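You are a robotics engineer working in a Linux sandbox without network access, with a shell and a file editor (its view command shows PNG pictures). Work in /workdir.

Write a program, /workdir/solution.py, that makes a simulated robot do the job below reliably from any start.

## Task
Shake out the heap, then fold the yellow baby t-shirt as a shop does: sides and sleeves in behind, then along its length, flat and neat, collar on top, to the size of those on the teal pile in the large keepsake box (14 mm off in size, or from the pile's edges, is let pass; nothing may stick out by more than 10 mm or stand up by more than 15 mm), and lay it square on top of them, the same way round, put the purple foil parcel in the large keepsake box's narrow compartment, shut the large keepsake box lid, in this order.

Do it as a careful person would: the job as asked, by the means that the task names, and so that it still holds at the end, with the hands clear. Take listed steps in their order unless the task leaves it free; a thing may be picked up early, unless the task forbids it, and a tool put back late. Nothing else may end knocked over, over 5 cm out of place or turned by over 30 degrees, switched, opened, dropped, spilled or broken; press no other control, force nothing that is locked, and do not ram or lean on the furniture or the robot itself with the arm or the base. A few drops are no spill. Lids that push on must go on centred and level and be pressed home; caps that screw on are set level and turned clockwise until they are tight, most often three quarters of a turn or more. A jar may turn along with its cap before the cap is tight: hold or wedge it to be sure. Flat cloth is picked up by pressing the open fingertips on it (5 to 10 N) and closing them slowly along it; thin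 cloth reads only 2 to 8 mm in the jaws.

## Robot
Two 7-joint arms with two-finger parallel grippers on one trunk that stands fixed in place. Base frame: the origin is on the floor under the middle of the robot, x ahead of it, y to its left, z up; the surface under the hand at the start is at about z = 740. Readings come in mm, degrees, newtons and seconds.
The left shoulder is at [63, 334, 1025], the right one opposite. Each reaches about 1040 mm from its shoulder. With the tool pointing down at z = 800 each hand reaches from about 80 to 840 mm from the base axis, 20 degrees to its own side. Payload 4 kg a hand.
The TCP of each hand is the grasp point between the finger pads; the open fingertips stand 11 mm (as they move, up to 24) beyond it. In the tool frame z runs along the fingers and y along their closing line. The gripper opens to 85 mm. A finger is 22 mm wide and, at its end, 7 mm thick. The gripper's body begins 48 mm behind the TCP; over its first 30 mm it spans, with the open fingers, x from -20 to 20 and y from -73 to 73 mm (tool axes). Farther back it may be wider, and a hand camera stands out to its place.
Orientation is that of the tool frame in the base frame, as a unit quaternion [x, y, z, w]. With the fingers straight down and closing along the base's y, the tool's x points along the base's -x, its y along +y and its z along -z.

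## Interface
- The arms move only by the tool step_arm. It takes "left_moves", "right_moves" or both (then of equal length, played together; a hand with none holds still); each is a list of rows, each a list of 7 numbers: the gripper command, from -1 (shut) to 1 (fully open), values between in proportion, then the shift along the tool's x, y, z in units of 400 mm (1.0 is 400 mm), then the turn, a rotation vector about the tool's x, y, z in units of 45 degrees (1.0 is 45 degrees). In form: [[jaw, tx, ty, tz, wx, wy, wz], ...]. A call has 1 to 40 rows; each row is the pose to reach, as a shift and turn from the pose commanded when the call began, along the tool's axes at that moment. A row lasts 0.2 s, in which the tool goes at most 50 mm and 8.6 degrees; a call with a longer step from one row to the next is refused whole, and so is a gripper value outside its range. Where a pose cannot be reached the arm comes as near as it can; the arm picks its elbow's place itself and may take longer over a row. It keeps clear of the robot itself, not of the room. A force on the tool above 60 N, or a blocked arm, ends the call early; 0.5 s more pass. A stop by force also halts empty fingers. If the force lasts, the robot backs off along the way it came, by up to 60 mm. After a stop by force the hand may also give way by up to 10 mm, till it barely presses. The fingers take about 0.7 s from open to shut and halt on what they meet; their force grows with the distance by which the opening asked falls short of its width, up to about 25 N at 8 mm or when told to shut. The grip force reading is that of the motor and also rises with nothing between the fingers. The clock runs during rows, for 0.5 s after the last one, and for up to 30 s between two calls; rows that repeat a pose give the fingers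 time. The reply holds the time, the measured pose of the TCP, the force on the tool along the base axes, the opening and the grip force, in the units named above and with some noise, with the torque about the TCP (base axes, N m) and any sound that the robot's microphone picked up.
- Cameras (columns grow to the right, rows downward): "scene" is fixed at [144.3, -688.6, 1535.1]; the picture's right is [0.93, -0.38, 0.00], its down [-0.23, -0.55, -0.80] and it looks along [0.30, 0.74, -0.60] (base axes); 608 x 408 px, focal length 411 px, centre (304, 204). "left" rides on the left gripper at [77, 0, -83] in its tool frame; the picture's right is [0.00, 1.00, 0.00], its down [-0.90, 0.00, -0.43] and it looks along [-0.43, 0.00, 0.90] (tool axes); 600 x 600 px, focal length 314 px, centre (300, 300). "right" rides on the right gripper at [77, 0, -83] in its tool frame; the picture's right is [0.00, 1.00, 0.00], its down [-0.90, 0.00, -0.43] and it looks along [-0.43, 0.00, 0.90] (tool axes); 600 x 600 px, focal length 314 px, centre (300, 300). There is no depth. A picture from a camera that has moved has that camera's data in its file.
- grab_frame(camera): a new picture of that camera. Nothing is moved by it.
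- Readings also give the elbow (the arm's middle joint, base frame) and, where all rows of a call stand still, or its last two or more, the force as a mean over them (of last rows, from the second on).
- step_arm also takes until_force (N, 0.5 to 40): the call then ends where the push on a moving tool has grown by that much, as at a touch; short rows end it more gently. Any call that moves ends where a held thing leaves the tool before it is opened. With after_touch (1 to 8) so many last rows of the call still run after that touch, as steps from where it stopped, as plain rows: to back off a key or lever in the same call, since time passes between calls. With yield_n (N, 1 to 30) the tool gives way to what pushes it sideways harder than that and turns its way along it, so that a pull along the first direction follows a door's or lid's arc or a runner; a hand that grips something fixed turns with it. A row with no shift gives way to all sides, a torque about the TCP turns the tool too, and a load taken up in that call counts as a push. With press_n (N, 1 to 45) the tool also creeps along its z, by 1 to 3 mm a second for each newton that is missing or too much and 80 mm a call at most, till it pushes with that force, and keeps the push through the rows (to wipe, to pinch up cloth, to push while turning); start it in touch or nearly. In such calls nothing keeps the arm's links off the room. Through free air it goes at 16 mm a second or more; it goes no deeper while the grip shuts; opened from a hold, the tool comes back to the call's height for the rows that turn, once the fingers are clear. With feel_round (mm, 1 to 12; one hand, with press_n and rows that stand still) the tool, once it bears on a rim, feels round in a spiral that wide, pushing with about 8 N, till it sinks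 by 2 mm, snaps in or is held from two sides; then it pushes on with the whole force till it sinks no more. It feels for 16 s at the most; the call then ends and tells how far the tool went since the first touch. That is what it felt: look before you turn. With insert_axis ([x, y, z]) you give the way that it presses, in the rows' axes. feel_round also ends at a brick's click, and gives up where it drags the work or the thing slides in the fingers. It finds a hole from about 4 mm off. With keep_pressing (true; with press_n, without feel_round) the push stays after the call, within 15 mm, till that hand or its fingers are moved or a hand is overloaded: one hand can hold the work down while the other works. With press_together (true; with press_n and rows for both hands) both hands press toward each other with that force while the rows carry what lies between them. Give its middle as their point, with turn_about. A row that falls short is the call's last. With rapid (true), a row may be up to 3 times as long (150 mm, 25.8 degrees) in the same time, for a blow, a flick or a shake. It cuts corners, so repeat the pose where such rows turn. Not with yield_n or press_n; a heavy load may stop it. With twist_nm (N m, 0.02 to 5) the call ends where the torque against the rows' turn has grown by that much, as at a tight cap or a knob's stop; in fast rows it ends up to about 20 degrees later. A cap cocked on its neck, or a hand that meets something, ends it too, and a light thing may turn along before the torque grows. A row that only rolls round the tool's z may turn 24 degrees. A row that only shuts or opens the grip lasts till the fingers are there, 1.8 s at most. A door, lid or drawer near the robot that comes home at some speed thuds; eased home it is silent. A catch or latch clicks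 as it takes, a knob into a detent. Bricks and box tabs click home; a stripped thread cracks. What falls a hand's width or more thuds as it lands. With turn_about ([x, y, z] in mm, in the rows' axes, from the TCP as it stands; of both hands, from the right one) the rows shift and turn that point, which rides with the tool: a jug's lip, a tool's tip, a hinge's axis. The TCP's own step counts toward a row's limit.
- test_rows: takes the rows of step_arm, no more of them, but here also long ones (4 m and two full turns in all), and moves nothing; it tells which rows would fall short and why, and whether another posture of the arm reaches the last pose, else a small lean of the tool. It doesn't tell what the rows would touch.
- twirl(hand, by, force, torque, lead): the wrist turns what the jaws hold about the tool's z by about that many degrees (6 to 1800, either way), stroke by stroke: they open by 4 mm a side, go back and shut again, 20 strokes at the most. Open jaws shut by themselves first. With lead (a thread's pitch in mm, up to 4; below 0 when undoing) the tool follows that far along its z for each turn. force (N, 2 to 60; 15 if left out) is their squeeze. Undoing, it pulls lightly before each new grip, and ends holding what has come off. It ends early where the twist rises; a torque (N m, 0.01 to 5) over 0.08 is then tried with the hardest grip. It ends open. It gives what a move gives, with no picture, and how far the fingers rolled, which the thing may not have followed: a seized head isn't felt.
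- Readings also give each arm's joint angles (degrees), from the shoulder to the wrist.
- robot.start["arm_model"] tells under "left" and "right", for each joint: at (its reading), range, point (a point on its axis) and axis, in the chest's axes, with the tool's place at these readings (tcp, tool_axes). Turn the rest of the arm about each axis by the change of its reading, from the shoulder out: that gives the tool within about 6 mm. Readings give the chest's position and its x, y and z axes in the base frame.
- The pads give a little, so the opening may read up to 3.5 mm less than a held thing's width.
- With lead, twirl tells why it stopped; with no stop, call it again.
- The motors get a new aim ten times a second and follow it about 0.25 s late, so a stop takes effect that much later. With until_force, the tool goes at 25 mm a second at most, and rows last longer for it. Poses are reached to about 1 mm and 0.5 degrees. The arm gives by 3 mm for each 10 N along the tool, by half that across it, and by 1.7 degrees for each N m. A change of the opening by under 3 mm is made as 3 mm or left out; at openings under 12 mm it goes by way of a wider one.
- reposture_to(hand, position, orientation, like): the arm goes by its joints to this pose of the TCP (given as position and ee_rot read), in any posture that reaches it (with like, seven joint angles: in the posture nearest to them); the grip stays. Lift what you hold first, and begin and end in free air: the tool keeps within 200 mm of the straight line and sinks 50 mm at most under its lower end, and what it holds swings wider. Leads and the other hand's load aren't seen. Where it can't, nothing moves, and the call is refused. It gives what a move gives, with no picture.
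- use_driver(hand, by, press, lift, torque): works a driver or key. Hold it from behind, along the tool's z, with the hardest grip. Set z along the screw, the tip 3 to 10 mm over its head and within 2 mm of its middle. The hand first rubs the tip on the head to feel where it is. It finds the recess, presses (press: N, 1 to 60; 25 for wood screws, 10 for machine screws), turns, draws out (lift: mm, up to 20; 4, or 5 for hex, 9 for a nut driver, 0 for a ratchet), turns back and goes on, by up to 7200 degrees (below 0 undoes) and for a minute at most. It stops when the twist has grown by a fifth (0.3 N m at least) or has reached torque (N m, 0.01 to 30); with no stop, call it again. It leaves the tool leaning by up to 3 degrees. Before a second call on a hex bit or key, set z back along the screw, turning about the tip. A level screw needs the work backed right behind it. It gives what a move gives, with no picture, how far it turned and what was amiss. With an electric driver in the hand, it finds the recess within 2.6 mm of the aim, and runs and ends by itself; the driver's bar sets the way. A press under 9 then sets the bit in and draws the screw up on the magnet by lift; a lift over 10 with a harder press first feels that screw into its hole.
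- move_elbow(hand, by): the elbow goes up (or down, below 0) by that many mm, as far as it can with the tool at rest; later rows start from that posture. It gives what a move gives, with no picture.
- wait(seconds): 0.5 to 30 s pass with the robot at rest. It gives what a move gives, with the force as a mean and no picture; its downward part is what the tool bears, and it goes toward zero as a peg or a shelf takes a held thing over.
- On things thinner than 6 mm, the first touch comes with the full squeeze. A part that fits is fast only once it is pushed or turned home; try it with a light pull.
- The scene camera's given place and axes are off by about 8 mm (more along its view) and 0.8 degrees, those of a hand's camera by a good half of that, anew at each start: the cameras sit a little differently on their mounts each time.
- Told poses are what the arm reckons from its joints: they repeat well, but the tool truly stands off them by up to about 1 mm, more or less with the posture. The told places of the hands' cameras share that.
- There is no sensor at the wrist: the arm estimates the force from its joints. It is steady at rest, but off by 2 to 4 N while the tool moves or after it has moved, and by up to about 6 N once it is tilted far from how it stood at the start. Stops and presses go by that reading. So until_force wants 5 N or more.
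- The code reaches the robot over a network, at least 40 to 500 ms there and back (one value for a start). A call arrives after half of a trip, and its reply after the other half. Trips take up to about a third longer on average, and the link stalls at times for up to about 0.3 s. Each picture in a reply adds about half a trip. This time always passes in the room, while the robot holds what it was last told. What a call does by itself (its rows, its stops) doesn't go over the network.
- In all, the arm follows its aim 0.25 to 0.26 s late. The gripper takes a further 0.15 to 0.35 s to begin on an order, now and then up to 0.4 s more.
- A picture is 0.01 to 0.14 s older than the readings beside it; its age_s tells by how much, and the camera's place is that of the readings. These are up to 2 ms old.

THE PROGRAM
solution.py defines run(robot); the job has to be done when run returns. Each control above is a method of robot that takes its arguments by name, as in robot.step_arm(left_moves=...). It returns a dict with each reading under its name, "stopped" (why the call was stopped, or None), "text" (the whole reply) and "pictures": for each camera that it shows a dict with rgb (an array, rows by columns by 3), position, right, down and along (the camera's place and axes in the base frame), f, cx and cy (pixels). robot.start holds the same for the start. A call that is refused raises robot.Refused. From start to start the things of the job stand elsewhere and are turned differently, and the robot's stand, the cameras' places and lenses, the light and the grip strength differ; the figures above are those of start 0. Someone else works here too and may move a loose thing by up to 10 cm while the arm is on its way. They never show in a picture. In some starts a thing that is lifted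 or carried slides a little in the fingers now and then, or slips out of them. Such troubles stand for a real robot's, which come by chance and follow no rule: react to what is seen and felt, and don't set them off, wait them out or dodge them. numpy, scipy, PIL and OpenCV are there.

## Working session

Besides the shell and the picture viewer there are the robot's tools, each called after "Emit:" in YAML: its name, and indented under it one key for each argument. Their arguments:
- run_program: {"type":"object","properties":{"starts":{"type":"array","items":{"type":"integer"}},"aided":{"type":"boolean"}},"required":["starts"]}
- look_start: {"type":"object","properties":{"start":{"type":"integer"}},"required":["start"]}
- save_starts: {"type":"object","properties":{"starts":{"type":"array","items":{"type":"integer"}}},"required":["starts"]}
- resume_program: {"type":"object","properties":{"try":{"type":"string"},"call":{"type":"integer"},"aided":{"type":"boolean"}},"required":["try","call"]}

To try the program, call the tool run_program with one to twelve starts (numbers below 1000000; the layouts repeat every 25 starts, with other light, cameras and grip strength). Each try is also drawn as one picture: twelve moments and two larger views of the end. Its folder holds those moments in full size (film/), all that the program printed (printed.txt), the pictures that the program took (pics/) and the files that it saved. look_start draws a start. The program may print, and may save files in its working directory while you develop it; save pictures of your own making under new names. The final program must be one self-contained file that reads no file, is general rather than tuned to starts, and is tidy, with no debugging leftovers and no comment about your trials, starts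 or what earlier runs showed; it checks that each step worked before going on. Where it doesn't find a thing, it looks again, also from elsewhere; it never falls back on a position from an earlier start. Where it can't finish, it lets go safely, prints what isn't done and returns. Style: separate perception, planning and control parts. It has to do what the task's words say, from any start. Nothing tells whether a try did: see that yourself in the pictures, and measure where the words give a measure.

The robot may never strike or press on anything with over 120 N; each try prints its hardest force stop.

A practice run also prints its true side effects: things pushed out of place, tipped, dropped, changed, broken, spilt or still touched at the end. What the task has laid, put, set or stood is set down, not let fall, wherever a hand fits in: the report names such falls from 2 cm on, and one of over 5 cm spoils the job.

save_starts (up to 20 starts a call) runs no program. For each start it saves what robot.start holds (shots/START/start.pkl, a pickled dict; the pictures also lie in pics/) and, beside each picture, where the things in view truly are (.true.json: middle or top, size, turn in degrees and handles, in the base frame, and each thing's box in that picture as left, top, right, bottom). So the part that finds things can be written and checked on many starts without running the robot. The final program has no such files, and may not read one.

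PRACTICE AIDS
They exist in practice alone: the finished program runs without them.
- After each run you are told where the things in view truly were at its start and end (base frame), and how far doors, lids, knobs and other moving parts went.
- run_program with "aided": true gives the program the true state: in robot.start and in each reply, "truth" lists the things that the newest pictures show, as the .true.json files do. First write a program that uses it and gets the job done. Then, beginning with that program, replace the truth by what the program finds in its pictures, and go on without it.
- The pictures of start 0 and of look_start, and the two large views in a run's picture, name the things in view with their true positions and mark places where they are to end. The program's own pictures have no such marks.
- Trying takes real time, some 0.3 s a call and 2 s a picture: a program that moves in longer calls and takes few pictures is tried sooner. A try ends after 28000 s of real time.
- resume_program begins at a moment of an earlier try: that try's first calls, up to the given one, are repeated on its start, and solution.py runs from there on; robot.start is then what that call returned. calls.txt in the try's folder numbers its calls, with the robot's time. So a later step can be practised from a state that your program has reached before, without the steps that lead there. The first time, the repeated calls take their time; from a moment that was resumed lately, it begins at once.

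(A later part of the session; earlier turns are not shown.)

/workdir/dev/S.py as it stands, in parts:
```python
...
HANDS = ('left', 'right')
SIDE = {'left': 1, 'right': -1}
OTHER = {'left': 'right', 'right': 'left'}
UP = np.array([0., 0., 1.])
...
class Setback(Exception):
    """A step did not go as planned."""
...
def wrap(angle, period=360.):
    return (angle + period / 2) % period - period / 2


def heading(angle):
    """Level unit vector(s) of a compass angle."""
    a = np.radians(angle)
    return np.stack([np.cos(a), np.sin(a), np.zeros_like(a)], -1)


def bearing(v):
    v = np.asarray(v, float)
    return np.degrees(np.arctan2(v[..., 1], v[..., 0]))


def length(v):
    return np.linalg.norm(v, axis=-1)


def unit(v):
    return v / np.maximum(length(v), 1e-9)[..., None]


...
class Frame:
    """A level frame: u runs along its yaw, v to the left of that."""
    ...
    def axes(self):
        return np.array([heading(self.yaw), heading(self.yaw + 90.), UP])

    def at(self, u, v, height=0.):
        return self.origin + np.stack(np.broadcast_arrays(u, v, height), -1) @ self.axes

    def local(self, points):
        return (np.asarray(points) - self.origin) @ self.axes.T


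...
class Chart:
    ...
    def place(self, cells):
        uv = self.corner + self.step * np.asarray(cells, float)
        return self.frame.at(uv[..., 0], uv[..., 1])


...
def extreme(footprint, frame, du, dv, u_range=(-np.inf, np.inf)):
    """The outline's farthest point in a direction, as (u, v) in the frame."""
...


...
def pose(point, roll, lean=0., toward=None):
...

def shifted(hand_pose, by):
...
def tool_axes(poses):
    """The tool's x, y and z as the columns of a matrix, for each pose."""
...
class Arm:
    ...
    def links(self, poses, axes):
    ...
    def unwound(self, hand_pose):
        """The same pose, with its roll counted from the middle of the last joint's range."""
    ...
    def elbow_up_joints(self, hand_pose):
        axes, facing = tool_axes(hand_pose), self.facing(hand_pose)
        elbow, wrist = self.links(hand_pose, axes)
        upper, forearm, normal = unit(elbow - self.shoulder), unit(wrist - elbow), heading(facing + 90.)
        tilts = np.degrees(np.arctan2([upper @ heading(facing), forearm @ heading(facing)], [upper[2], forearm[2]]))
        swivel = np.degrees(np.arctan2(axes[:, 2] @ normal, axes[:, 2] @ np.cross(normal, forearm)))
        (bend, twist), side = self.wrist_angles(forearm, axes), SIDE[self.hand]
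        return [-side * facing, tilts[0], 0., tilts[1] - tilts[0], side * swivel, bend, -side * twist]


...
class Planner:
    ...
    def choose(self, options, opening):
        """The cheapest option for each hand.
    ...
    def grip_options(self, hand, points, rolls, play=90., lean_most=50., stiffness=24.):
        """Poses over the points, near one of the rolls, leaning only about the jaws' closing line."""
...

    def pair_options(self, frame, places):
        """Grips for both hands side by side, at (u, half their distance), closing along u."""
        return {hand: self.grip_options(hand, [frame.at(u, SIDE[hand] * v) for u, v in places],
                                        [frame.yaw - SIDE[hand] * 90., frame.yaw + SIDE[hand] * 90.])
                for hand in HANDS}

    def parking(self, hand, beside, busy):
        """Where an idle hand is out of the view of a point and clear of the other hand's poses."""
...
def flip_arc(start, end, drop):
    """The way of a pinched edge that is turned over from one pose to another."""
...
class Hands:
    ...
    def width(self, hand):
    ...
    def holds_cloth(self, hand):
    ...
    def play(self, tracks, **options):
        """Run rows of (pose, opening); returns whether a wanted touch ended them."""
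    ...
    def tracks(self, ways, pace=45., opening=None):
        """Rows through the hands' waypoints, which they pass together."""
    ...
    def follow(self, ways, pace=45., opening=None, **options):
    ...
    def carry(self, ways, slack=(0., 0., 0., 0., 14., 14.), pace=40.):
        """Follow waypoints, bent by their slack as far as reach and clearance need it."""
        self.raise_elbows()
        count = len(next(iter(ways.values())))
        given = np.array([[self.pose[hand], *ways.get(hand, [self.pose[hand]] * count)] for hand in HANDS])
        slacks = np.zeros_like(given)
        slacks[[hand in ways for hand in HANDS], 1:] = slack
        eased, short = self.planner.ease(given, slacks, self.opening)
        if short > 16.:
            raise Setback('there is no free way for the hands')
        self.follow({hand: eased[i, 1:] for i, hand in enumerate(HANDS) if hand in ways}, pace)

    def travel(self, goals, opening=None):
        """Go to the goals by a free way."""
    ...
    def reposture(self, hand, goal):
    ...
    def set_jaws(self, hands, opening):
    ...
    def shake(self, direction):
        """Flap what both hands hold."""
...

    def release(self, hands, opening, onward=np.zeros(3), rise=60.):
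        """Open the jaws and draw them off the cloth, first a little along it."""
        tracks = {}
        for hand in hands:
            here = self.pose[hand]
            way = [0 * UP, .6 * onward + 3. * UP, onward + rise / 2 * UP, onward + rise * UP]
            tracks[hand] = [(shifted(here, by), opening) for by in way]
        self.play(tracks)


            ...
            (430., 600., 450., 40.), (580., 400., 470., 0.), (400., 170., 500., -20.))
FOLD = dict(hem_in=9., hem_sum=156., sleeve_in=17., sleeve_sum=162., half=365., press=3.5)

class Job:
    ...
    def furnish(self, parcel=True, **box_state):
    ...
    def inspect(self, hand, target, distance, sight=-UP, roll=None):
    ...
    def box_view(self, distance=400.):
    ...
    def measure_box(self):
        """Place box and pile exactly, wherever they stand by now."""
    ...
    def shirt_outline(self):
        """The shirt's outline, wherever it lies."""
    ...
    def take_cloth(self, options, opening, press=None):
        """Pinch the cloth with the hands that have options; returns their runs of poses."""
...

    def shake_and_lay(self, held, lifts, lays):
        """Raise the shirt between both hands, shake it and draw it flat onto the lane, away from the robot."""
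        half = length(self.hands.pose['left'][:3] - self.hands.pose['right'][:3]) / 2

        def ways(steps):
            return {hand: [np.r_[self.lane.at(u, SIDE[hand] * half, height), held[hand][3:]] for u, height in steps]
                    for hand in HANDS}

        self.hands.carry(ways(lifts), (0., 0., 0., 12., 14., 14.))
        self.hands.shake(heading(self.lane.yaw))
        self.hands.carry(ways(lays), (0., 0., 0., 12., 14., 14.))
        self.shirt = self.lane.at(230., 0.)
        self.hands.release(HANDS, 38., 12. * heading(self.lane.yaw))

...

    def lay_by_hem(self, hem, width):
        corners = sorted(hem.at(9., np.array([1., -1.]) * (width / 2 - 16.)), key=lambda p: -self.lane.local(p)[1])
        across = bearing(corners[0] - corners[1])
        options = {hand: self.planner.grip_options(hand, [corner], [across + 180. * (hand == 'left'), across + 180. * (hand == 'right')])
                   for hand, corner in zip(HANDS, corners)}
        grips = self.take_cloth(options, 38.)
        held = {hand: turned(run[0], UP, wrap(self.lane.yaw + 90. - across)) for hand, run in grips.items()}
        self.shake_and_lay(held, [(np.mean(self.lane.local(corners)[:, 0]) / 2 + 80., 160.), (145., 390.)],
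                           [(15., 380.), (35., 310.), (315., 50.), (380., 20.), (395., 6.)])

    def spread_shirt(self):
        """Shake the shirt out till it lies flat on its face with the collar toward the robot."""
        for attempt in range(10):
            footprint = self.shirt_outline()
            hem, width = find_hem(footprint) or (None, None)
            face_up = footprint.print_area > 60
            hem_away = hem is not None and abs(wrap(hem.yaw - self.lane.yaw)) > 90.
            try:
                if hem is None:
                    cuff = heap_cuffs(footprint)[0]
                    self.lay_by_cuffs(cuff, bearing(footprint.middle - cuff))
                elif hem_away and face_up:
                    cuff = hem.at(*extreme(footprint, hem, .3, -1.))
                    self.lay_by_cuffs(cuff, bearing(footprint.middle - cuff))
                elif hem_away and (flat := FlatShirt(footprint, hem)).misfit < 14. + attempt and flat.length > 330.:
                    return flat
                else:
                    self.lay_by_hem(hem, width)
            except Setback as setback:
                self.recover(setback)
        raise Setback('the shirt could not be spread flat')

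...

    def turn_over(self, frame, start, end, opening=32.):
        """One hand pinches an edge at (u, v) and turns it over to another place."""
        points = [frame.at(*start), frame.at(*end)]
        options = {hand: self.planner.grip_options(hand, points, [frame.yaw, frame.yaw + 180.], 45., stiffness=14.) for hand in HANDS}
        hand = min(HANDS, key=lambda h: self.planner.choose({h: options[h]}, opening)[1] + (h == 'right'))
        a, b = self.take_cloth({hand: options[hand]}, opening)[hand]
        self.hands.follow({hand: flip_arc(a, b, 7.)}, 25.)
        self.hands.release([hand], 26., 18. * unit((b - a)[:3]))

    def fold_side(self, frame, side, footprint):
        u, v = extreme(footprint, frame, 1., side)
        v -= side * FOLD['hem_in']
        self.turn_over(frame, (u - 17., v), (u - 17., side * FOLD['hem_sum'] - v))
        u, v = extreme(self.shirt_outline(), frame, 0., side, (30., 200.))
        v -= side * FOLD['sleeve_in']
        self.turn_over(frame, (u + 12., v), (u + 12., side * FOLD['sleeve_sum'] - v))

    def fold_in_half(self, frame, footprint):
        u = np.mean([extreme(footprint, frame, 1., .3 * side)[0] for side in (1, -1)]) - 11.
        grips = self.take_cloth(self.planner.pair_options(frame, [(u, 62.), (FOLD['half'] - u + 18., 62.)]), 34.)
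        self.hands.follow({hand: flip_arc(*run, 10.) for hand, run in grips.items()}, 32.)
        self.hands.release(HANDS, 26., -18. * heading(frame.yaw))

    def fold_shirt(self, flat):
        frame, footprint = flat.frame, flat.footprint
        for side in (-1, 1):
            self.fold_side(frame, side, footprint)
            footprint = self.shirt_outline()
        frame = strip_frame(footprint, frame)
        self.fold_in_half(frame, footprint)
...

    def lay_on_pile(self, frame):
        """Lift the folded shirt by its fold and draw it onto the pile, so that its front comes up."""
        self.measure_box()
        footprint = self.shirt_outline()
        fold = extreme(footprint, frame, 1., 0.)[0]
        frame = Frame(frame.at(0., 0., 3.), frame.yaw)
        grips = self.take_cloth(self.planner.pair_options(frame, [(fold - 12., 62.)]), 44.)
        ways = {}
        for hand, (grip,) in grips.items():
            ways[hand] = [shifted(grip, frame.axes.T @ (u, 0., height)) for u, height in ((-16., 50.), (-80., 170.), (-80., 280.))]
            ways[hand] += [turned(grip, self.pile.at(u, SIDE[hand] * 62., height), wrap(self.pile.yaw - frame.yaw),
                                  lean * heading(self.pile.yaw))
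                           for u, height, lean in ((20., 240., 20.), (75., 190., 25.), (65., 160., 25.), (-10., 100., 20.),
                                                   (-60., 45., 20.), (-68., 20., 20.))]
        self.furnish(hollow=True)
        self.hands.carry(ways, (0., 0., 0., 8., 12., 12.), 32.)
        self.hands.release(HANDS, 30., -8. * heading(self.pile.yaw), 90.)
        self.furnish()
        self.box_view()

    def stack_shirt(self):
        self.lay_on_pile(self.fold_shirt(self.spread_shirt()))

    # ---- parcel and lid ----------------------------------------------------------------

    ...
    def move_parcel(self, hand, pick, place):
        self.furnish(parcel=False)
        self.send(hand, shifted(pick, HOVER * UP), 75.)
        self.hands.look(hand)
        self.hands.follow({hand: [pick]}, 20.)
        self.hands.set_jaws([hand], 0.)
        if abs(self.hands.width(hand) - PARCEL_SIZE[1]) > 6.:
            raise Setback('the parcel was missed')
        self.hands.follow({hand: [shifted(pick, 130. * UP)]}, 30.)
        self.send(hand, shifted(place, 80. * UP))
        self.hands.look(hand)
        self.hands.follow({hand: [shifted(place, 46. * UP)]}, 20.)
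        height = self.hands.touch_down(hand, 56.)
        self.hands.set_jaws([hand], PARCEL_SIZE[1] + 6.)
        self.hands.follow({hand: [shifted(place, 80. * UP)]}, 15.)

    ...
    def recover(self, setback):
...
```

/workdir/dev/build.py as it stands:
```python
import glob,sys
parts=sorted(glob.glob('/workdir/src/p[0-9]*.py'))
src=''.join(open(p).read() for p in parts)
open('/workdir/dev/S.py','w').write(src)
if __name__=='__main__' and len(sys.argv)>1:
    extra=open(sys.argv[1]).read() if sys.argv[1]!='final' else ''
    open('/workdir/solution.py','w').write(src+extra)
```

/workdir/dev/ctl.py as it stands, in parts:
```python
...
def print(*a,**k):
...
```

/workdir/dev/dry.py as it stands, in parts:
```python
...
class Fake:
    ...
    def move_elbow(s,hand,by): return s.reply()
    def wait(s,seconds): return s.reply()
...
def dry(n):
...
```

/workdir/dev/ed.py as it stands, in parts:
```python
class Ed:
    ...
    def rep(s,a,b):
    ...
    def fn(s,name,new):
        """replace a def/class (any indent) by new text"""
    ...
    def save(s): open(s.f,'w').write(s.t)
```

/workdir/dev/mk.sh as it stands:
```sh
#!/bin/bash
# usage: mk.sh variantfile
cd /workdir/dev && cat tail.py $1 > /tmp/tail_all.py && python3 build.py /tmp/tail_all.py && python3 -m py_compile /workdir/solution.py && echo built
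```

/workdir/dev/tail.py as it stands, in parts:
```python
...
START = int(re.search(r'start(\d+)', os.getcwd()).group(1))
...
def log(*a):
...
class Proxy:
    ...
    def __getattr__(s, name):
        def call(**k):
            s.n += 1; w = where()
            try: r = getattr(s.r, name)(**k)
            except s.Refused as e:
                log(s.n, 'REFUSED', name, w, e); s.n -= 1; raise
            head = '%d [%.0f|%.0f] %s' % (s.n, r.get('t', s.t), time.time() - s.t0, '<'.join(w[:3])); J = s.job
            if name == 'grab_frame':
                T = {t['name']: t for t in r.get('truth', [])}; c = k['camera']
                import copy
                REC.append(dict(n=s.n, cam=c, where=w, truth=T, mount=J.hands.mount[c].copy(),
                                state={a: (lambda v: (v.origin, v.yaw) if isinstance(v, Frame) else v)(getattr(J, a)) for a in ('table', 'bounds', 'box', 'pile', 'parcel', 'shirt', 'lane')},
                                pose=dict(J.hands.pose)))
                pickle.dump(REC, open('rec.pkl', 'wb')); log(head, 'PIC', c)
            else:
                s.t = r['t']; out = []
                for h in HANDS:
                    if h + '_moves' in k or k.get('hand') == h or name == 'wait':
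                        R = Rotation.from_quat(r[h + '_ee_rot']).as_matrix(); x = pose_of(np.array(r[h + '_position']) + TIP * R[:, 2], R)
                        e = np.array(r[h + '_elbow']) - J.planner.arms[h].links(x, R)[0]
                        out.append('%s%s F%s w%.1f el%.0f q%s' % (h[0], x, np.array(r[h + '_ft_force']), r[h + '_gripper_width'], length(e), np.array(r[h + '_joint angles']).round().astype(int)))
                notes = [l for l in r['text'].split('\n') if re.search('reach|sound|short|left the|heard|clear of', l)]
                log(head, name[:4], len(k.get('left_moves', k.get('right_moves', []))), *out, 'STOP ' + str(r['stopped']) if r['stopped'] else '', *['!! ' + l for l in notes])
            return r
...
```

```bash
cd /workdir/dev; cat > e4.py <<'E'
from ed import Ed
p=Ed(2)
p.rep("tilts[1] - tilts[0], side","wrap(tilts[1] - tilts[0]), side")
p.fn('turned','''
def turned(poses, point, by, forward=np.zeros(3)):
    """Poses taken to another point, turned about the vertical and leant on by a level vector."""
    lean = length(poses[..., 4:])[..., None] * heading(bearing(poses[..., 4:]) + by) + forward
    return np.concatenate([point + 0. * lean, poses[..., 3:4] + by, lean[..., :2]], -1)
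''')
p.rep('''    def pair_options(self, frame, places):
        """Grips for both hands side by side, at (u, half their distance), closing along u."""
        return {hand: self.grip_options(hand, [frame.at(u, SIDE[hand] * v) for u, v in places],
                                        [frame.yaw - SIDE[hand] * 90., frame.yaw + SIDE[hand] * 90.])
''','''    def pair_options(self, frame, places, skew=0.):
        """Grips for both hands side by side, at (u, half their distance), closing along u."""
        return {hand: self.grip_options(hand, [frame.at(u, SIDE[hand] * v) for u, v in places],
                                        [frame.yaw - SIDE[hand] * (90. - skew), frame.yaw + SIDE[hand] * (90. + skew)])
''')
p.save()
p=Ed(3)
p.fn('raise_elbows','''
    def mend_postures(self):
        """Bring an arm whose elbow or wrist has wandered back to the posture that is planned with."""
        for hand, here in list(self.pose.items()):
            arm = self.planner.arms[hand]
            off = arm.links(here, tool_axes(here))[0] - self.reading[hand + '_elbow']
            flipped = self.reading[hand + '_joint angles'][5] < -35.
            with suppress(self.robot.Refused, Setback):
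                if flipped and self.opening[hand] > 0 and here[2] > self.planner.room.table + 360.:
                    self.reposture(hand, here)
                elif length(off) > 70. and length(here[4:]) < 70.:
                    self.reading = self.robot.move_elbow(hand=hand, by=float(off[2] + 6.))
''')
p.t=p.t.replace('raise_elbows','mend_postures')
p.fn('release','''
    def release(self, hands, opening, onward=np.zeros(3), rise=60.):
        """Open the jaws and draw them along the cloth, which rolls its edge out, then lift them off."""
        count = int(length(onward) // 15.) + 1
        way = [0 * UP, 0 * UP] + [onward * (i + 1) / count for i in range(count)] + [1.1 * onward + f * rise * UP for f in (.15, .55, 1.)]
        self.play({hand: [(shifted(self.pose[hand], by), opening) for by in way] for hand in hands})
''')
p.save()
p=Ed(4)
p.fn('shake_and_lay','''
    def shake_and_lay(self, held, lifts, lays, release=(38., 12., 3.)):
        """Raise the shirt between both hands, shake it and draw it flat onto the lane, away from the robot."""
        half = length(self.hands.pose['left'][:3] - self.hands.pose['right'][:3]) / 2

        def ways(steps):
            return {hand: [np.r_[self.lane.at(u, SIDE[hand] * half, height), held[hand][3:]] for u, height in steps]
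                    for hand in HANDS}

        self.hands.carry(ways(lifts), (0., 0., 0., 12., 14., 14.))
        self.hands.shake(heading(self.lane.yaw))
        self.hands.carry(ways(lays), (0., 0., 0., 12., 14., 14.))
        self.shirt = self.lane.at(230., 0.)
        self.hands.release(HANDS, release[0], release[1] * heading(self.lane.yaw) + release[2] * UP)
''')
p.fn('lay_by_hem','''
    def lay_by_hem(self, hem, width):
        F = FOLD['lay']
        corners = sorted(hem.at(F['inset'], np.array([1., -1.]) * (width / 2 - 16.)), key=lambda p: -self.lane.local(p)[1])
        across = bearing(corners[0] - corners[1])
        options = {hand: self.planner.grip_options(hand, [corner], [across + 180. * (hand == 'left') + SIDE[hand] * F['skew'], across + 180. * (hand == 'right') + SIDE[hand] * F['skew']])
                   for hand, corner in zip(HANDS, corners)}
        grips = self.take_cloth(options, F['opening'])
        held = {hand: turned(run[0], UP, wrap(self.lane.yaw + 90. - across)) for hand, run in grips.items()}
        self.shake_and_lay(held, [(np.mean(self.lane.local(corners)[:, 0]) / 2 + 80., 160.), (145., 390.)],
                           [(15., 380.), (35., 310.), (315., 50.), (375., 20.), (390., 7.)], F['release'])
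''')
p.fn('turn_over','''
    def turn_over(self, frame, start, end, F):
        """One hand pinches an edge at (u, v) and turns it over to another place."""
        points = [frame.at(*start), frame.at(*end)]
        onward = unit(points[1] - points[0])
        options = {}
        for hand in HANDS:
            runs, costs = self.planner.grip_options(hand, points, [frame.yaw + F['skew'], frame.yaw + 180. + F['skew']], 45., stiffness=14.)
            lean = runs[:, 0, 4:] @ onward[:2]
            runs[:, 1, 4:] -= (lean + F['lean1'])[:, None] * onward[:2]
            runs[:, 1, 2] += F['drop']
            options[hand] = runs, costs + ((lean - F['lean0']) ** 2 - lean ** 2) / 22. ** 2 + (F['lean0'] / 22.) ** 2
        hand = min(HANDS, key=lambda h: self.planner.choose({h: options[h]}, F['opening'])[1] + (h == 'right'))
        a, b = self.take_cloth({hand: options[hand]}, F['opening'])[hand]
        self.hands.follow({hand: flip_arc(a, b, 0.)}, 25.)
        self.hands.release([hand], F['release'][0], F['release'][1] * onward + F['release'][2] * UP)
''')
p.fn('fold_side','''
    def fold_side(self, frame, side, footprint):
        F = FOLD['corner']
        u, v = extreme(footprint, frame, 1., side)
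        v -= side * F['inset']
        self.turn_over(frame, (u - 17., v), (u - 17., side * F['sum'] - v), F)
        F = FOLD['sleeve']
        u, v = extreme(self.shirt_outline(), frame, 0., side, (30., 200.))
        v -= side * F['inset']
        self.turn_over(frame, (u + 12., v), (u + 12., side * F['sum'] - v), F)
''')
p.fn('fold_in_half','''
    def fold_in_half(self, frame, footprint):
        F = FOLD['half']
        u = np.mean([extreme(footprint, frame, 1., .3 * side)[0] for side in (1, -1)]) - F['inset']
        options = self.planner.pair_options(frame, [(u, F['v']), (F['sum'] - u, F['v'])], F['skew'])
        for runs, _ in options.values():
            runs[:, 1, 4:] += (F['lean1'] - runs[:, 0, 4:] @ frame.axes[0, :2] * (F['lean1'] > 0))[:, None] * frame.axes[0, :2]
            runs[:, 1, 2] += F['drop']
        grips = self.take_cloth(options, F['opening'])
        self.hands.follow({hand: flip_arc(*run, 0.) for hand, run in grips.items()}, 32.)
        self.hands.release(HANDS, F['release'][0], -F['release'][1] * heading(frame.yaw) + F['release'][2] * UP)
''')
p.fn('lay_on_pile','''
    def lay_on_pile(self, frame):
        """Lift the folded shirt by its fold and draw it onto the pile, so that its front comes up."""
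        F = FOLD['pile']
        self.measure_box()
        footprint = self.shirt_outline()
        fold = extreme(footprint, frame, 1., 0.)[0]
        frame = Frame(frame.at(0., 0., F['height']), frame.yaw)
        steps = ((20., 240., 20.), (75., 190., 25.), (65., 160., 25.), (-10., 100., 20.), (F['end'] + 8., 45., 20.), (F['end'], 20., 20.))
        options = self.planner.pair_options(frame, [(fold - F['inset'], F['v'])], F['skew'])
        for hand, (runs, costs) in options.items():
            laying = [turned(runs, self.pile.at(u, SIDE[hand] * F['v'], height), wrap(self.pile.yaw - frame.yaw),
                             lean * heading(self.pile.yaw)) for u, height, lean in steps]
            runs[:, 0, 4:] -= F['lean0'] * frame.axes[0, :2]
            options[hand] = np.concatenate([runs, *laying], 1), costs
        self.furnish(hollow=True)
        grips = self.take_cloth(options, F['opening'])
        ways = {hand: [shifted(run[0], frame.axes.T @ (u, 0., height)) for u, height in ((-16., 50.), (-80., 170.), (-80., 280.))] + list(run[1:])
                for hand, run in grips.items()}
        self.hands.carry(ways, (0., 0., 0., 8., 12., 12.), 32.)
        self.hands.release(HANDS, F['release'][0], -F['release'][1] * heading(self.pile.yaw) + F['release'][2] * UP, 90.)
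        self.furnish()
        self.box_view()
''')
p.rep("            except Setback as setback:\n                self.recover(setback)","            except Setback:\n                self.put_down_cloth()")
p.fn('recover','''
    def put_down_cloth(self):
        """After a setback, lay what the hands still hold on the lane, and let go."""
        self.furnish()
        self.hands.wait(.5)
        aloft = [hand for hand in HANDS if self.hands.opening[hand] == 0 and self.hands.holds_cloth(hand)
                 and self.hands.pose[hand][2] > self.table + 70.]
        if aloft:
            hand, here = aloft[0], self.hands.pose[aloft[0]]
            way = [self.planner.arms[hand].unwound(pose(self.lane.at(u, 0., height), self.lane.yaw - SIDE[hand] * 45.))
                   for u, height in ((120., 470.), (90., 330.), (290., 60.), (320., 15.))]
            self.hands.set_jaws([OTHER[hand]], 40.)
            self.hands.travel({hand: np.r_[here[:2], max(here[2], way[0][2]), here[3:]],
                               OTHER[hand]: self.planner.parking(OTHER[hand], self.lane.origin, way)})
            self.hands.travel({hand: way[0]})
            self.hands.carry({hand: way[1:]})
            self.shirt = self.lane.at(230., 0.)
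        low = [hand for hand in HANDS if self.hands.pose[hand][2] < self.table + 120. or self.hands.opening[hand] == 0]
        if low:
            self.hands.release(low, 40.)
''')
p.rep("self.hands.set_jaws([hand], 0.)\n        if abs(self.hands.width(hand) - PARCEL","self.hands.set_jaws([hand], FOLD['parcel'])\n        if abs(self.hands.width(hand) - PARCEL")
p.rep("FOLD = dict(hem_in=9., hem_sum=156., sleeve_in=17., sleeve_sum=162., half=365., press=3.5)","""FOLD = dict(press=3.5, parcel=38.,
            lay=dict(inset=9., skew=0., opening=38., release=(24., 40., 0.)),
            corner=dict(inset=9., skew=0., opening=32., lean0=0., lean1=0., drop=9., sum=154., release=(24., 35., 0.)),
            sleeve=dict(inset=17., skew=0., opening=32., lean0=0., lean1=0., drop=11., sum=168., release=(24., 40., 0.)),
            half=dict(inset=11., skew=0., v=62., opening=34., lean1=0., drop=14., sum=375., release=(24., 35., 0.)),
            pile=dict(inset=12., skew=0., v=62., opening=44., height=3., lean0=0., end=-68., release=(30., 10., 3.)))""")
p.save()
t=open('tail.py').read()
t=t.replace("'%s%s F%s w%.1f el%.0f q%s' % (h[0], x, np.array(r[h + '_ft_force']), r[h + '_gripper_width'], length(e), np.array(r[h + '_joint angles']).round().astype(int)))","'%s%s F%s w%.1f el%.0f q%s g%.1f' % (h[0], x, np.array(r[h + '_ft_force']), r[h + '_gripper_width'], length(e), np.array(r[h + '_joint angles']).round().astype(int), r[h + '_grip_force']))")
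t+='''
_old_put = Job.put_down_cloth
def _put(self):
    log('SETBACK', repr(sys.exc_info()[1])[:160], [x.name for x in traceback.extract_tb(sys.exc_info()[2])] if sys.exc_info()[2] else ''); return _old_put(self)
Job.put_down_cloth = _put
'''
open('tail.py','w').write(t)
E
python3 e4.py; cat > v.py <<'E'
V = START // 25 % 12 if START >= 3000 else 0
def up(k, **a): FOLD[k].update(a)
S_, H_ = V % 4, V // 4
P_ = (S_ + H_) % 4
FOLD['parcel'] = (39., 38., 37., 36.)[S_]
if H_ == 1:
    up('lay', inset=4., opening=30., release=(24., 30., 0.)); up('half', inset=5., lean1=35., drop=16., sum=374., release=(20., 25., 8.))
if H_ == 2:
    up('lay', inset=11., skew=90., opening=34., release=(30., 30., 0.)); up('half', inset=10., skew=90., v=64., opening=30., lean1=50., drop=14., sum=368., release=(26., 22., 4.))
if S_ == 1:
    up('sleeve', inset=8., lean1=35., drop=13., sum=164., release=(20., 25., 8.)); up('corner', inset=4., lean1=35., drop=11., sum=150., release=(20., 22., 8.))
if S_ == 2:
    up('sleeve', inset=12., skew=90., lean0=30., lean1=55., drop=10., sum=160., release=(30., 20., 5.)); up('corner', inset=9., skew=90., lean0=30., lean1=55., drop=8., sum=146., release=(30., 18., 5.))
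if S_ == 3:
    up('sleeve', inset=12., skew=90., drop=11., sum=172., release=(30., 35., 0.)); up('corner', inset=9., skew=90., drop=9., sum=156., release=(30., 30., 0.))
if P_ == 1: up('pile', inset=1., height=1.5, end=-72., release=(26., 12., 3.))
if P_ == 2: up('pile', inset=3., height=5., lean0=25., end=-72., release=(26., 12., 3.))
if P_ == 3: up('pile', inset=12., skew=90., v=64., opening=36., end=-70., release=(36., 14., 2.))
def stereo(job, hand, target, yaw):
    for s in (-1, 1): job.inspect(hand, target, 300., heading(yaw + 90.) * .18 * s - UP, yaw)
_half, _pile = Job.fold_in_half, Job.lay_on_pile
def half(self, frame, fp):
    stereo(self, 'left', frame.at(170., 0.), frame.yaw); _half(self, frame, fp); stereo(self, 'left', frame.at(90., 0.), frame.yaw)
def pile(self, frame):
    _pile(self, frame); stereo(self, 'right', self.pile.at(0., 0., 20.), self.pile.yaw)
Job.fold_in_half, Job.lay_on_pile = half, pile
def variant(job): return ['survey', 'stack_shirt', 'stow_parcel', 'shut_lid']
E
cat > dryv.py <<'E'
from dry import *
import dry,copy
F0=copy.deepcopy(S.FOLD); keep={k:v for k,v in vars(S.Job).items() if callable(v)}
for n in map(int,sys.argv[1:]):
    for k,v in keep.items(): setattr(S.Job,k,v)
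    S.FOLD.update(copy.deepcopy(F0)); S.START=n; S.log=print; exec(open('v.py').read(),vars(S))
    def put(self): raise
    S.Job.put_down_cloth=put
    print(n,end=' '); dry.dry(n%25)
E
L=(1 2 3 4 8 9 10 13 17 18 20 24); A=""; for i in $(seq 0 11); do A="$A $((3000+25*i+${L[$i]}))"; done; echo $A; set -- $A; (python3 dryv.py ${@:1:6} > /tmp/d1.txt 2>&1 &) ; python3 dryv.py ${@:7:6} > /tmp/d2.txt 2>&1; sleep 10; cat /tmp/d1.txt /tmp/d2.txt | cut -c1-230
```

```text
3001 3027 3053 3079 3108 3134 3160 3188 3217 3243 3270 3299
3001 1 lane [346. 183. 740.] 0.0 boxleft -87 yaw -17 parcel [168. 279.] calls 88 t 260 cpu 12 drift 105 
     33 shake_and_lay<lay_by_hem<spread_shirt {'reach': ('right', 4, array([772.,  66., 770.]), array([ 27.,  85.,   7.,   2., -13.,  77.,  64.]))}
     68 lay_on_pile<stack_shirt {'room': 3}
3027 2 lane [349. 207. 740.] 0.0 boxleft -43 yaw 5 parcel [211. 283.] calls 98 t 274 cpu 13 drift 173 
     33 shake_and_lay<lay_by_hem<spread_shirt {'reach': ('right', 4, array([774.,  90., 770.]), array([ 28.,  86.,  13.,   2., -20.,  75.,  63.]))}
     68 lay_on_pile<stack_shirt {'room': 3}
3053 3 lane [298. 235. 740.] 8.0 boxleft 5 yaw -27 parcel [222. 255.] calls 88 t 274 cpu 13 drift 214 
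     33 shake_and_lay<lay_by_hem<spread_shirt {'reach': ('right', 4, array([735., 178., 770.]), array([ 35.,  86.,  17.,   2., -24.,  72.,  65.]))}
     68 lay_on_pile<stack_shirt {'room': 5}
     69 send<inspect<box_view {'gap': -4}
3079 4 lane [349. 106. 740.] 0.0 boxleft -124 yaw 8 parcel [206. 269.] calls 98 t 279 cpu 14 drift 134 
     33 shake_and_lay<lay_by_hem<spread_shirt {'reach': ('right', 4, array([777.,  -9., 771.]), array([ 22.,  85.,  16.,   2., -21.,  84.,  69.])), 'room': 2}
     68 lay_on_pile<stack_shirt {'room': 4}
3108 8 lane [256. -83. 740.] 8.0 boxleft -293 yaw 14 parcel [247. 275.] calls 56 t 167 cpu 11 drift 16 FAIL the cloth lies out of reach @ stack_shirt>fold_shirt>half>fold_in_half>take_cloth
3134 9 lane [391. 238. 740.] -8.0 boxleft -33 yaw -7 parcel [159. 303.] calls 88 t 267 cpu 11 drift 340 
     33 shake_and_lay<lay_by_hem<spread_shirt {'reach': ('left', 4, array([821., 290., 771.]), array([ 3., 85.,  7.,  2., -7., 88., 95.]))}
     68 lay_on_pile<stack_shirt {'room': 4}
     69 send<inspect<box_view {'gap': 4}
3160 10 lane [298. 313. 740.] 0.0 boxleft 63 yaw -9 parcel [185. 266.] calls 88 t 272 cpu 15 drift 282 
     68 lay_on_pile<stack_shirt {'room': 5}
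3188 13 lane [352. 183. 740.] 0.0 boxleft -87 yaw -2 parcel [203. 316.] calls 98 t 283 cpu 13 drift 251 
     33 shake_and_lay<lay_by_hem<spread_shirt {'reach': ('right', 7, array([771.,  66., 830.]), array([27., 81.,  2.,  2., -8., 81., 63.]))}
3217 17 lane [286. 152. 740.] 0.0 boxleft -118 yaw -21 parcel [198. 284.] calls 56 t 161 cpu 8 drift 177 FAIL the cloth lies out of reach @ stack_shirt>fold_shirt>half>fold_in_half>take_cloth
3243 18 lane [247. 269. 740.] 0.0 boxleft -21 yaw -12 parcel [183. 291.] calls 88 t 259 cpu 14 drift 330 
     33 shake_and_lay<lay_by_hem<spread_shirt {'reach': ('right', 6, array([667., 155., 804.]), array([ 38.,  82.,  14.,   2., -15.,  87., -38.]))}
     59 fold_in_half<fold_shirt<stack_shirt {'trunk': ('right', np.float64(-32.0))}
     60 fold_in_half<fold_shirt<stack_shirt {'trunk': ('right', np.float64(-41.0)), 'reach': ('left', 6, array([290., 349., 827.]), array([-120.,   81.,  -46.,  144.,   -9.,   17.,  169.]))}
     68 lay_on_pile<stack_shirt {'room': 4}
3270 20 lane [304. 246. 740.] 0.0 boxleft -44 yaw 11 parcel [156. 298.] calls 88 t 280 cpu 13 drift 350 
     33 shake_and_lay<lay_by_hem<spread_shirt {'reach': ('right', 5, array([723., 130., 779.]), array([ 34.,  84.,  14.,   2., -17.,  80., -33.]))}
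     59 fold_in_half<fold_shirt<stack_shirt {'trunk': ('right', np.float64(-10.0))}
     60 fold_in_half<fold_shirt<stack_shirt {'trunk': ('right', np.float64(-10.0)), 'reach': ('left', 6, array([347., 326., 827.]), array([-108.,   88.,  -53.,  144.,  -11.,    4.,  164.]))}
     68 lay_on_pile<stack_shirt {'room': 6}
3299 24 lane [247. 263. 740.] 0.0 boxleft 33 yaw 5 parcel [198. 257.] calls 88 t 264 cpu 12 drift 356 
     33 shake_and_lay<lay_by_hem<spread_shirt {'reach': ('right', 5, array([668., 150., 780.]), array([ 38.,  84.,  13.,   2., -14.,  86., -38.]))}
     59 fold_in_half<fold_shirt<stack_shirt {'trunk': ('right', np.float64(-32.0))}
     60 fold_in_half<fold_shirt<stack_shirt {'trunk': ('right', np.float64(-42.0))}
     68 lay_on_pile<stack_shirt {'room': 5}
```

```bash
cd /workdir/dev; cat > e5.py <<'E'
from ed import Ed
p=Ed(3)
p.rep('''    def carry(self, ways, slack=(0., 0., 0., 0., 14., 14.), pace=40.):
        """Follow waypoints, bent by their slack as far as reach and clearance need it."""
        self.mend_postures()
''','''    def eased(self, ways, slack):
        """Waypoints bent by their slack as far as reach and clearance need it, and what they still lack."""
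''')
p.rep('''        if short > 16.:
            raise Setback('there is no free way for the hands')
        self.follow({hand: eased[i, 1:] for i, hand in enumerate(HANDS) if hand in ways}, pace)
''','''        return {hand: eased[i, 1:] for i, hand in enumerate(HANDS) if hand in ways}, short

    def carry(self, ways, slack=(0., 0., 0., 0., 14., 14.), pace=40.):
        self.mend_postures()
        ways, short = self.eased(ways, slack)
        if short > 16.:
            raise Setback('there is no free way for the hands')
        self.follow(ways, pace)
''')
p.fn('release','''
    def release(self, hands, opening, onward=np.zeros(3), rise=60.):
        """Open the jaws and draw them along the cloth, which rolls its edge out, then lift them off."""
        way = [.35 * onward, .7 * onward, onward, 1.1 * onward + .15 * rise * UP, 1.1 * onward + rise * UP]
        self.opening.update(dict.fromkeys(hands, opening))
        ways, _ = self.eased({hand: [shifted(self.pose[hand], by) for by in way] for hand in hands}, (0., 0., 0., 0., 5., 5.))
        self.follow({hand: [self.pose[hand], *ways[hand]] for hand in hands})
''')
p.save()
p=Ed(4)
p.rep("""            runs[:, 1, 4:] -= (lean + F['lean1'])[:, None] * onward[:2]
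            runs[:, 1, 2] += F['drop']
""","")
p.rep("self.hands.follow({hand: flip_arc(a, b, 0.)}, 25.)","self.hands.carry({hand: flip_arc(a, b, F['drop'], F['lean1'])}, (0., 0., 0., 0., 18., 18.), 25.)")
p.rep("""        for runs, _ in options.values():
            runs[:, 1, 4:] += (F['lean1'] - runs[:, 0, 4:] @ frame.axes[0, :2] * (F['lean1'] > 0))[:, None] * frame.axes[0, :2]
            runs[:, 1, 2] += F['drop']
""","")
p.rep("self.hands.follow({hand: flip_arc(*run, 0.) for hand, run in grips.items()}, 32.)","self.hands.carry({hand: flip_arc(*run, F['drop'], F['lean1']) for hand, run in grips.items()}, (0., 0., 0., 0., 18., 18.), 32.)")
p.save()
p=Ed(2)
p.fn('flip_arc','''
def flip_arc(start, end, drop, lean):
    """The way of a pinched edge that is turned over from one pose to another, ending leant onward."""
    span, back = length((end - start)[:2]), unit((start - end)[:2])
    end = end + np.r_[0., 0., drop, 0., (lean - end[4:] @ back) * back]
    return [shifted(start + f * (end - start), rise * span * UP)
            for f, rise in ((.08, .2), (.3, .38), (.55, .41), (.85, .22), (1., 0.))]
''').save()
E
python3 e5.py
L=(3 8 17 18 1 10 20 2 4 9 13 21); A=""; for i in $(seq 0 11); do A="$A $((3000+25*i+${L[$i]}))"; done; echo $A; set -- $A; (python3 dryv.py ${@:1:6} > /tmp/d1.txt 2>&1 &) ; python3 dryv.py ${@:7:6} > /tmp/d2.txt 2>&1; sleep 10; cat /tmp/d1.txt /tmp/d2.txt | grep -v "lay_on_pile<stack_shirt {'room': [3-6]}"| cut -c1-230
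```

```text
3003 3033 3067 3093 3101 3135 3170 3177 3204 3234 3263 3296
3003 3 lane [298. 235. 740.] 8.0 boxleft 5 yaw -27 parcel [222. 255.] calls 88 t 259 cpu 13 drift 89 
3033 8 lane [256. -83. 740.] 8.0 boxleft -293 yaw 14 parcel [247. 275.] calls 88 t 264 cpu 14 drift 157 
3067 17 lane [286. 152. 740.] 0.0 boxleft -118 yaw -21 parcel [198. 284.] calls 88 t 275 cpu 12 drift 42 
     69 send<inspect<box_view {'gap': 4}
3093 18 lane [247. 269. 740.] 0.0 boxleft -21 yaw -12 parcel [183. 291.] calls 88 t 258 cpu 12 drift 20 
3101 1 lane [346. 183. 740.] 0.0 boxleft -87 yaw -17 parcel [168. 279.] calls 88 t 260 cpu 15 drift 100 
3135 10 lane [298. 313. 740.] 0.0 boxleft 63 yaw -9 parcel [185. 266.] calls 88 t 264 cpu 15 drift 208 
     69 send<inspect<box_view {'gap': -6}
3170 20 lane [304. 246. 740.] 0.0 boxleft -44 yaw 11 parcel [156. 298.] calls 88 t 274 cpu 16 drift 136 
3177 2 lane [349. 207. 740.] 0.0 boxleft -43 yaw 5 parcel [211. 283.] calls 98 t 281 cpu 13 drift 101 
3204 4 lane [349. 106. 740.] 0.0 boxleft -124 yaw 8 parcel [206. 269.] calls 99 t 278 cpu 16 drift 466 
     67 lay_on_pile<stack_shirt {'reach': ('left', 23, array([ 588., -141., 1039.]), array([  90.,   84.,  120.,   68.,  -72.,   75., -174.]))}
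     68 lay_on_pile<stack_shirt {'reach': ('left', 0, array([ 518., -178.,  827.]), array([  81.,   85.,  104.,   64.,  -88.,   88., -174.]))}
     69 lay_on_pile<stack_shirt {'reach': ('left', 0, array([ 518., -178.,  827.]), array([  81.,   85.,  104.,   64.,  -88.,   88., -174.]))}
     70 send<inspect<box_view {'trunk': ('left', np.float64(-41.0))}
3234 9 lane [391. 238. 740.] -8.0 boxleft -33 yaw -7 parcel [159. 303.] calls 88 t 258 cpu 13 drift 251 
3263 13 lane [352. 183. 740.] 0.0 boxleft -87 yaw -2 parcel [203. 316.] calls 98 t 286 cpu 13 drift 122 
3296 21 lane [349. 194. 740.] 0.0 boxleft -57 yaw -4 parcel [173. 301.] calls 88 t 263 cpu 13 drift 122 
```

```bash
cd /workdir/dev; cat > e6.py <<'E'
from ed import Ed
p=Ed(3)
p.rep("""        self.follow({hand: ways[i, 1:] for i, hand in enumerate(HANDS) if hand in goals}, 48., opening)
""","""        tracks = self.tracks({hand: ways[i, 1:] for i, hand in enumerate(HANDS) if hand in goals}, 48., opening)
        for hand, rows in tracks.items():
            rows[:len(rows) // 3] = [(at, min(width, self.opening[hand])) for at, width in rows[:len(rows) // 3]]
        self.play(tracks)
""").save()
E
python3 e6.py; ./mk.sh v.py
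```

```text
built
```

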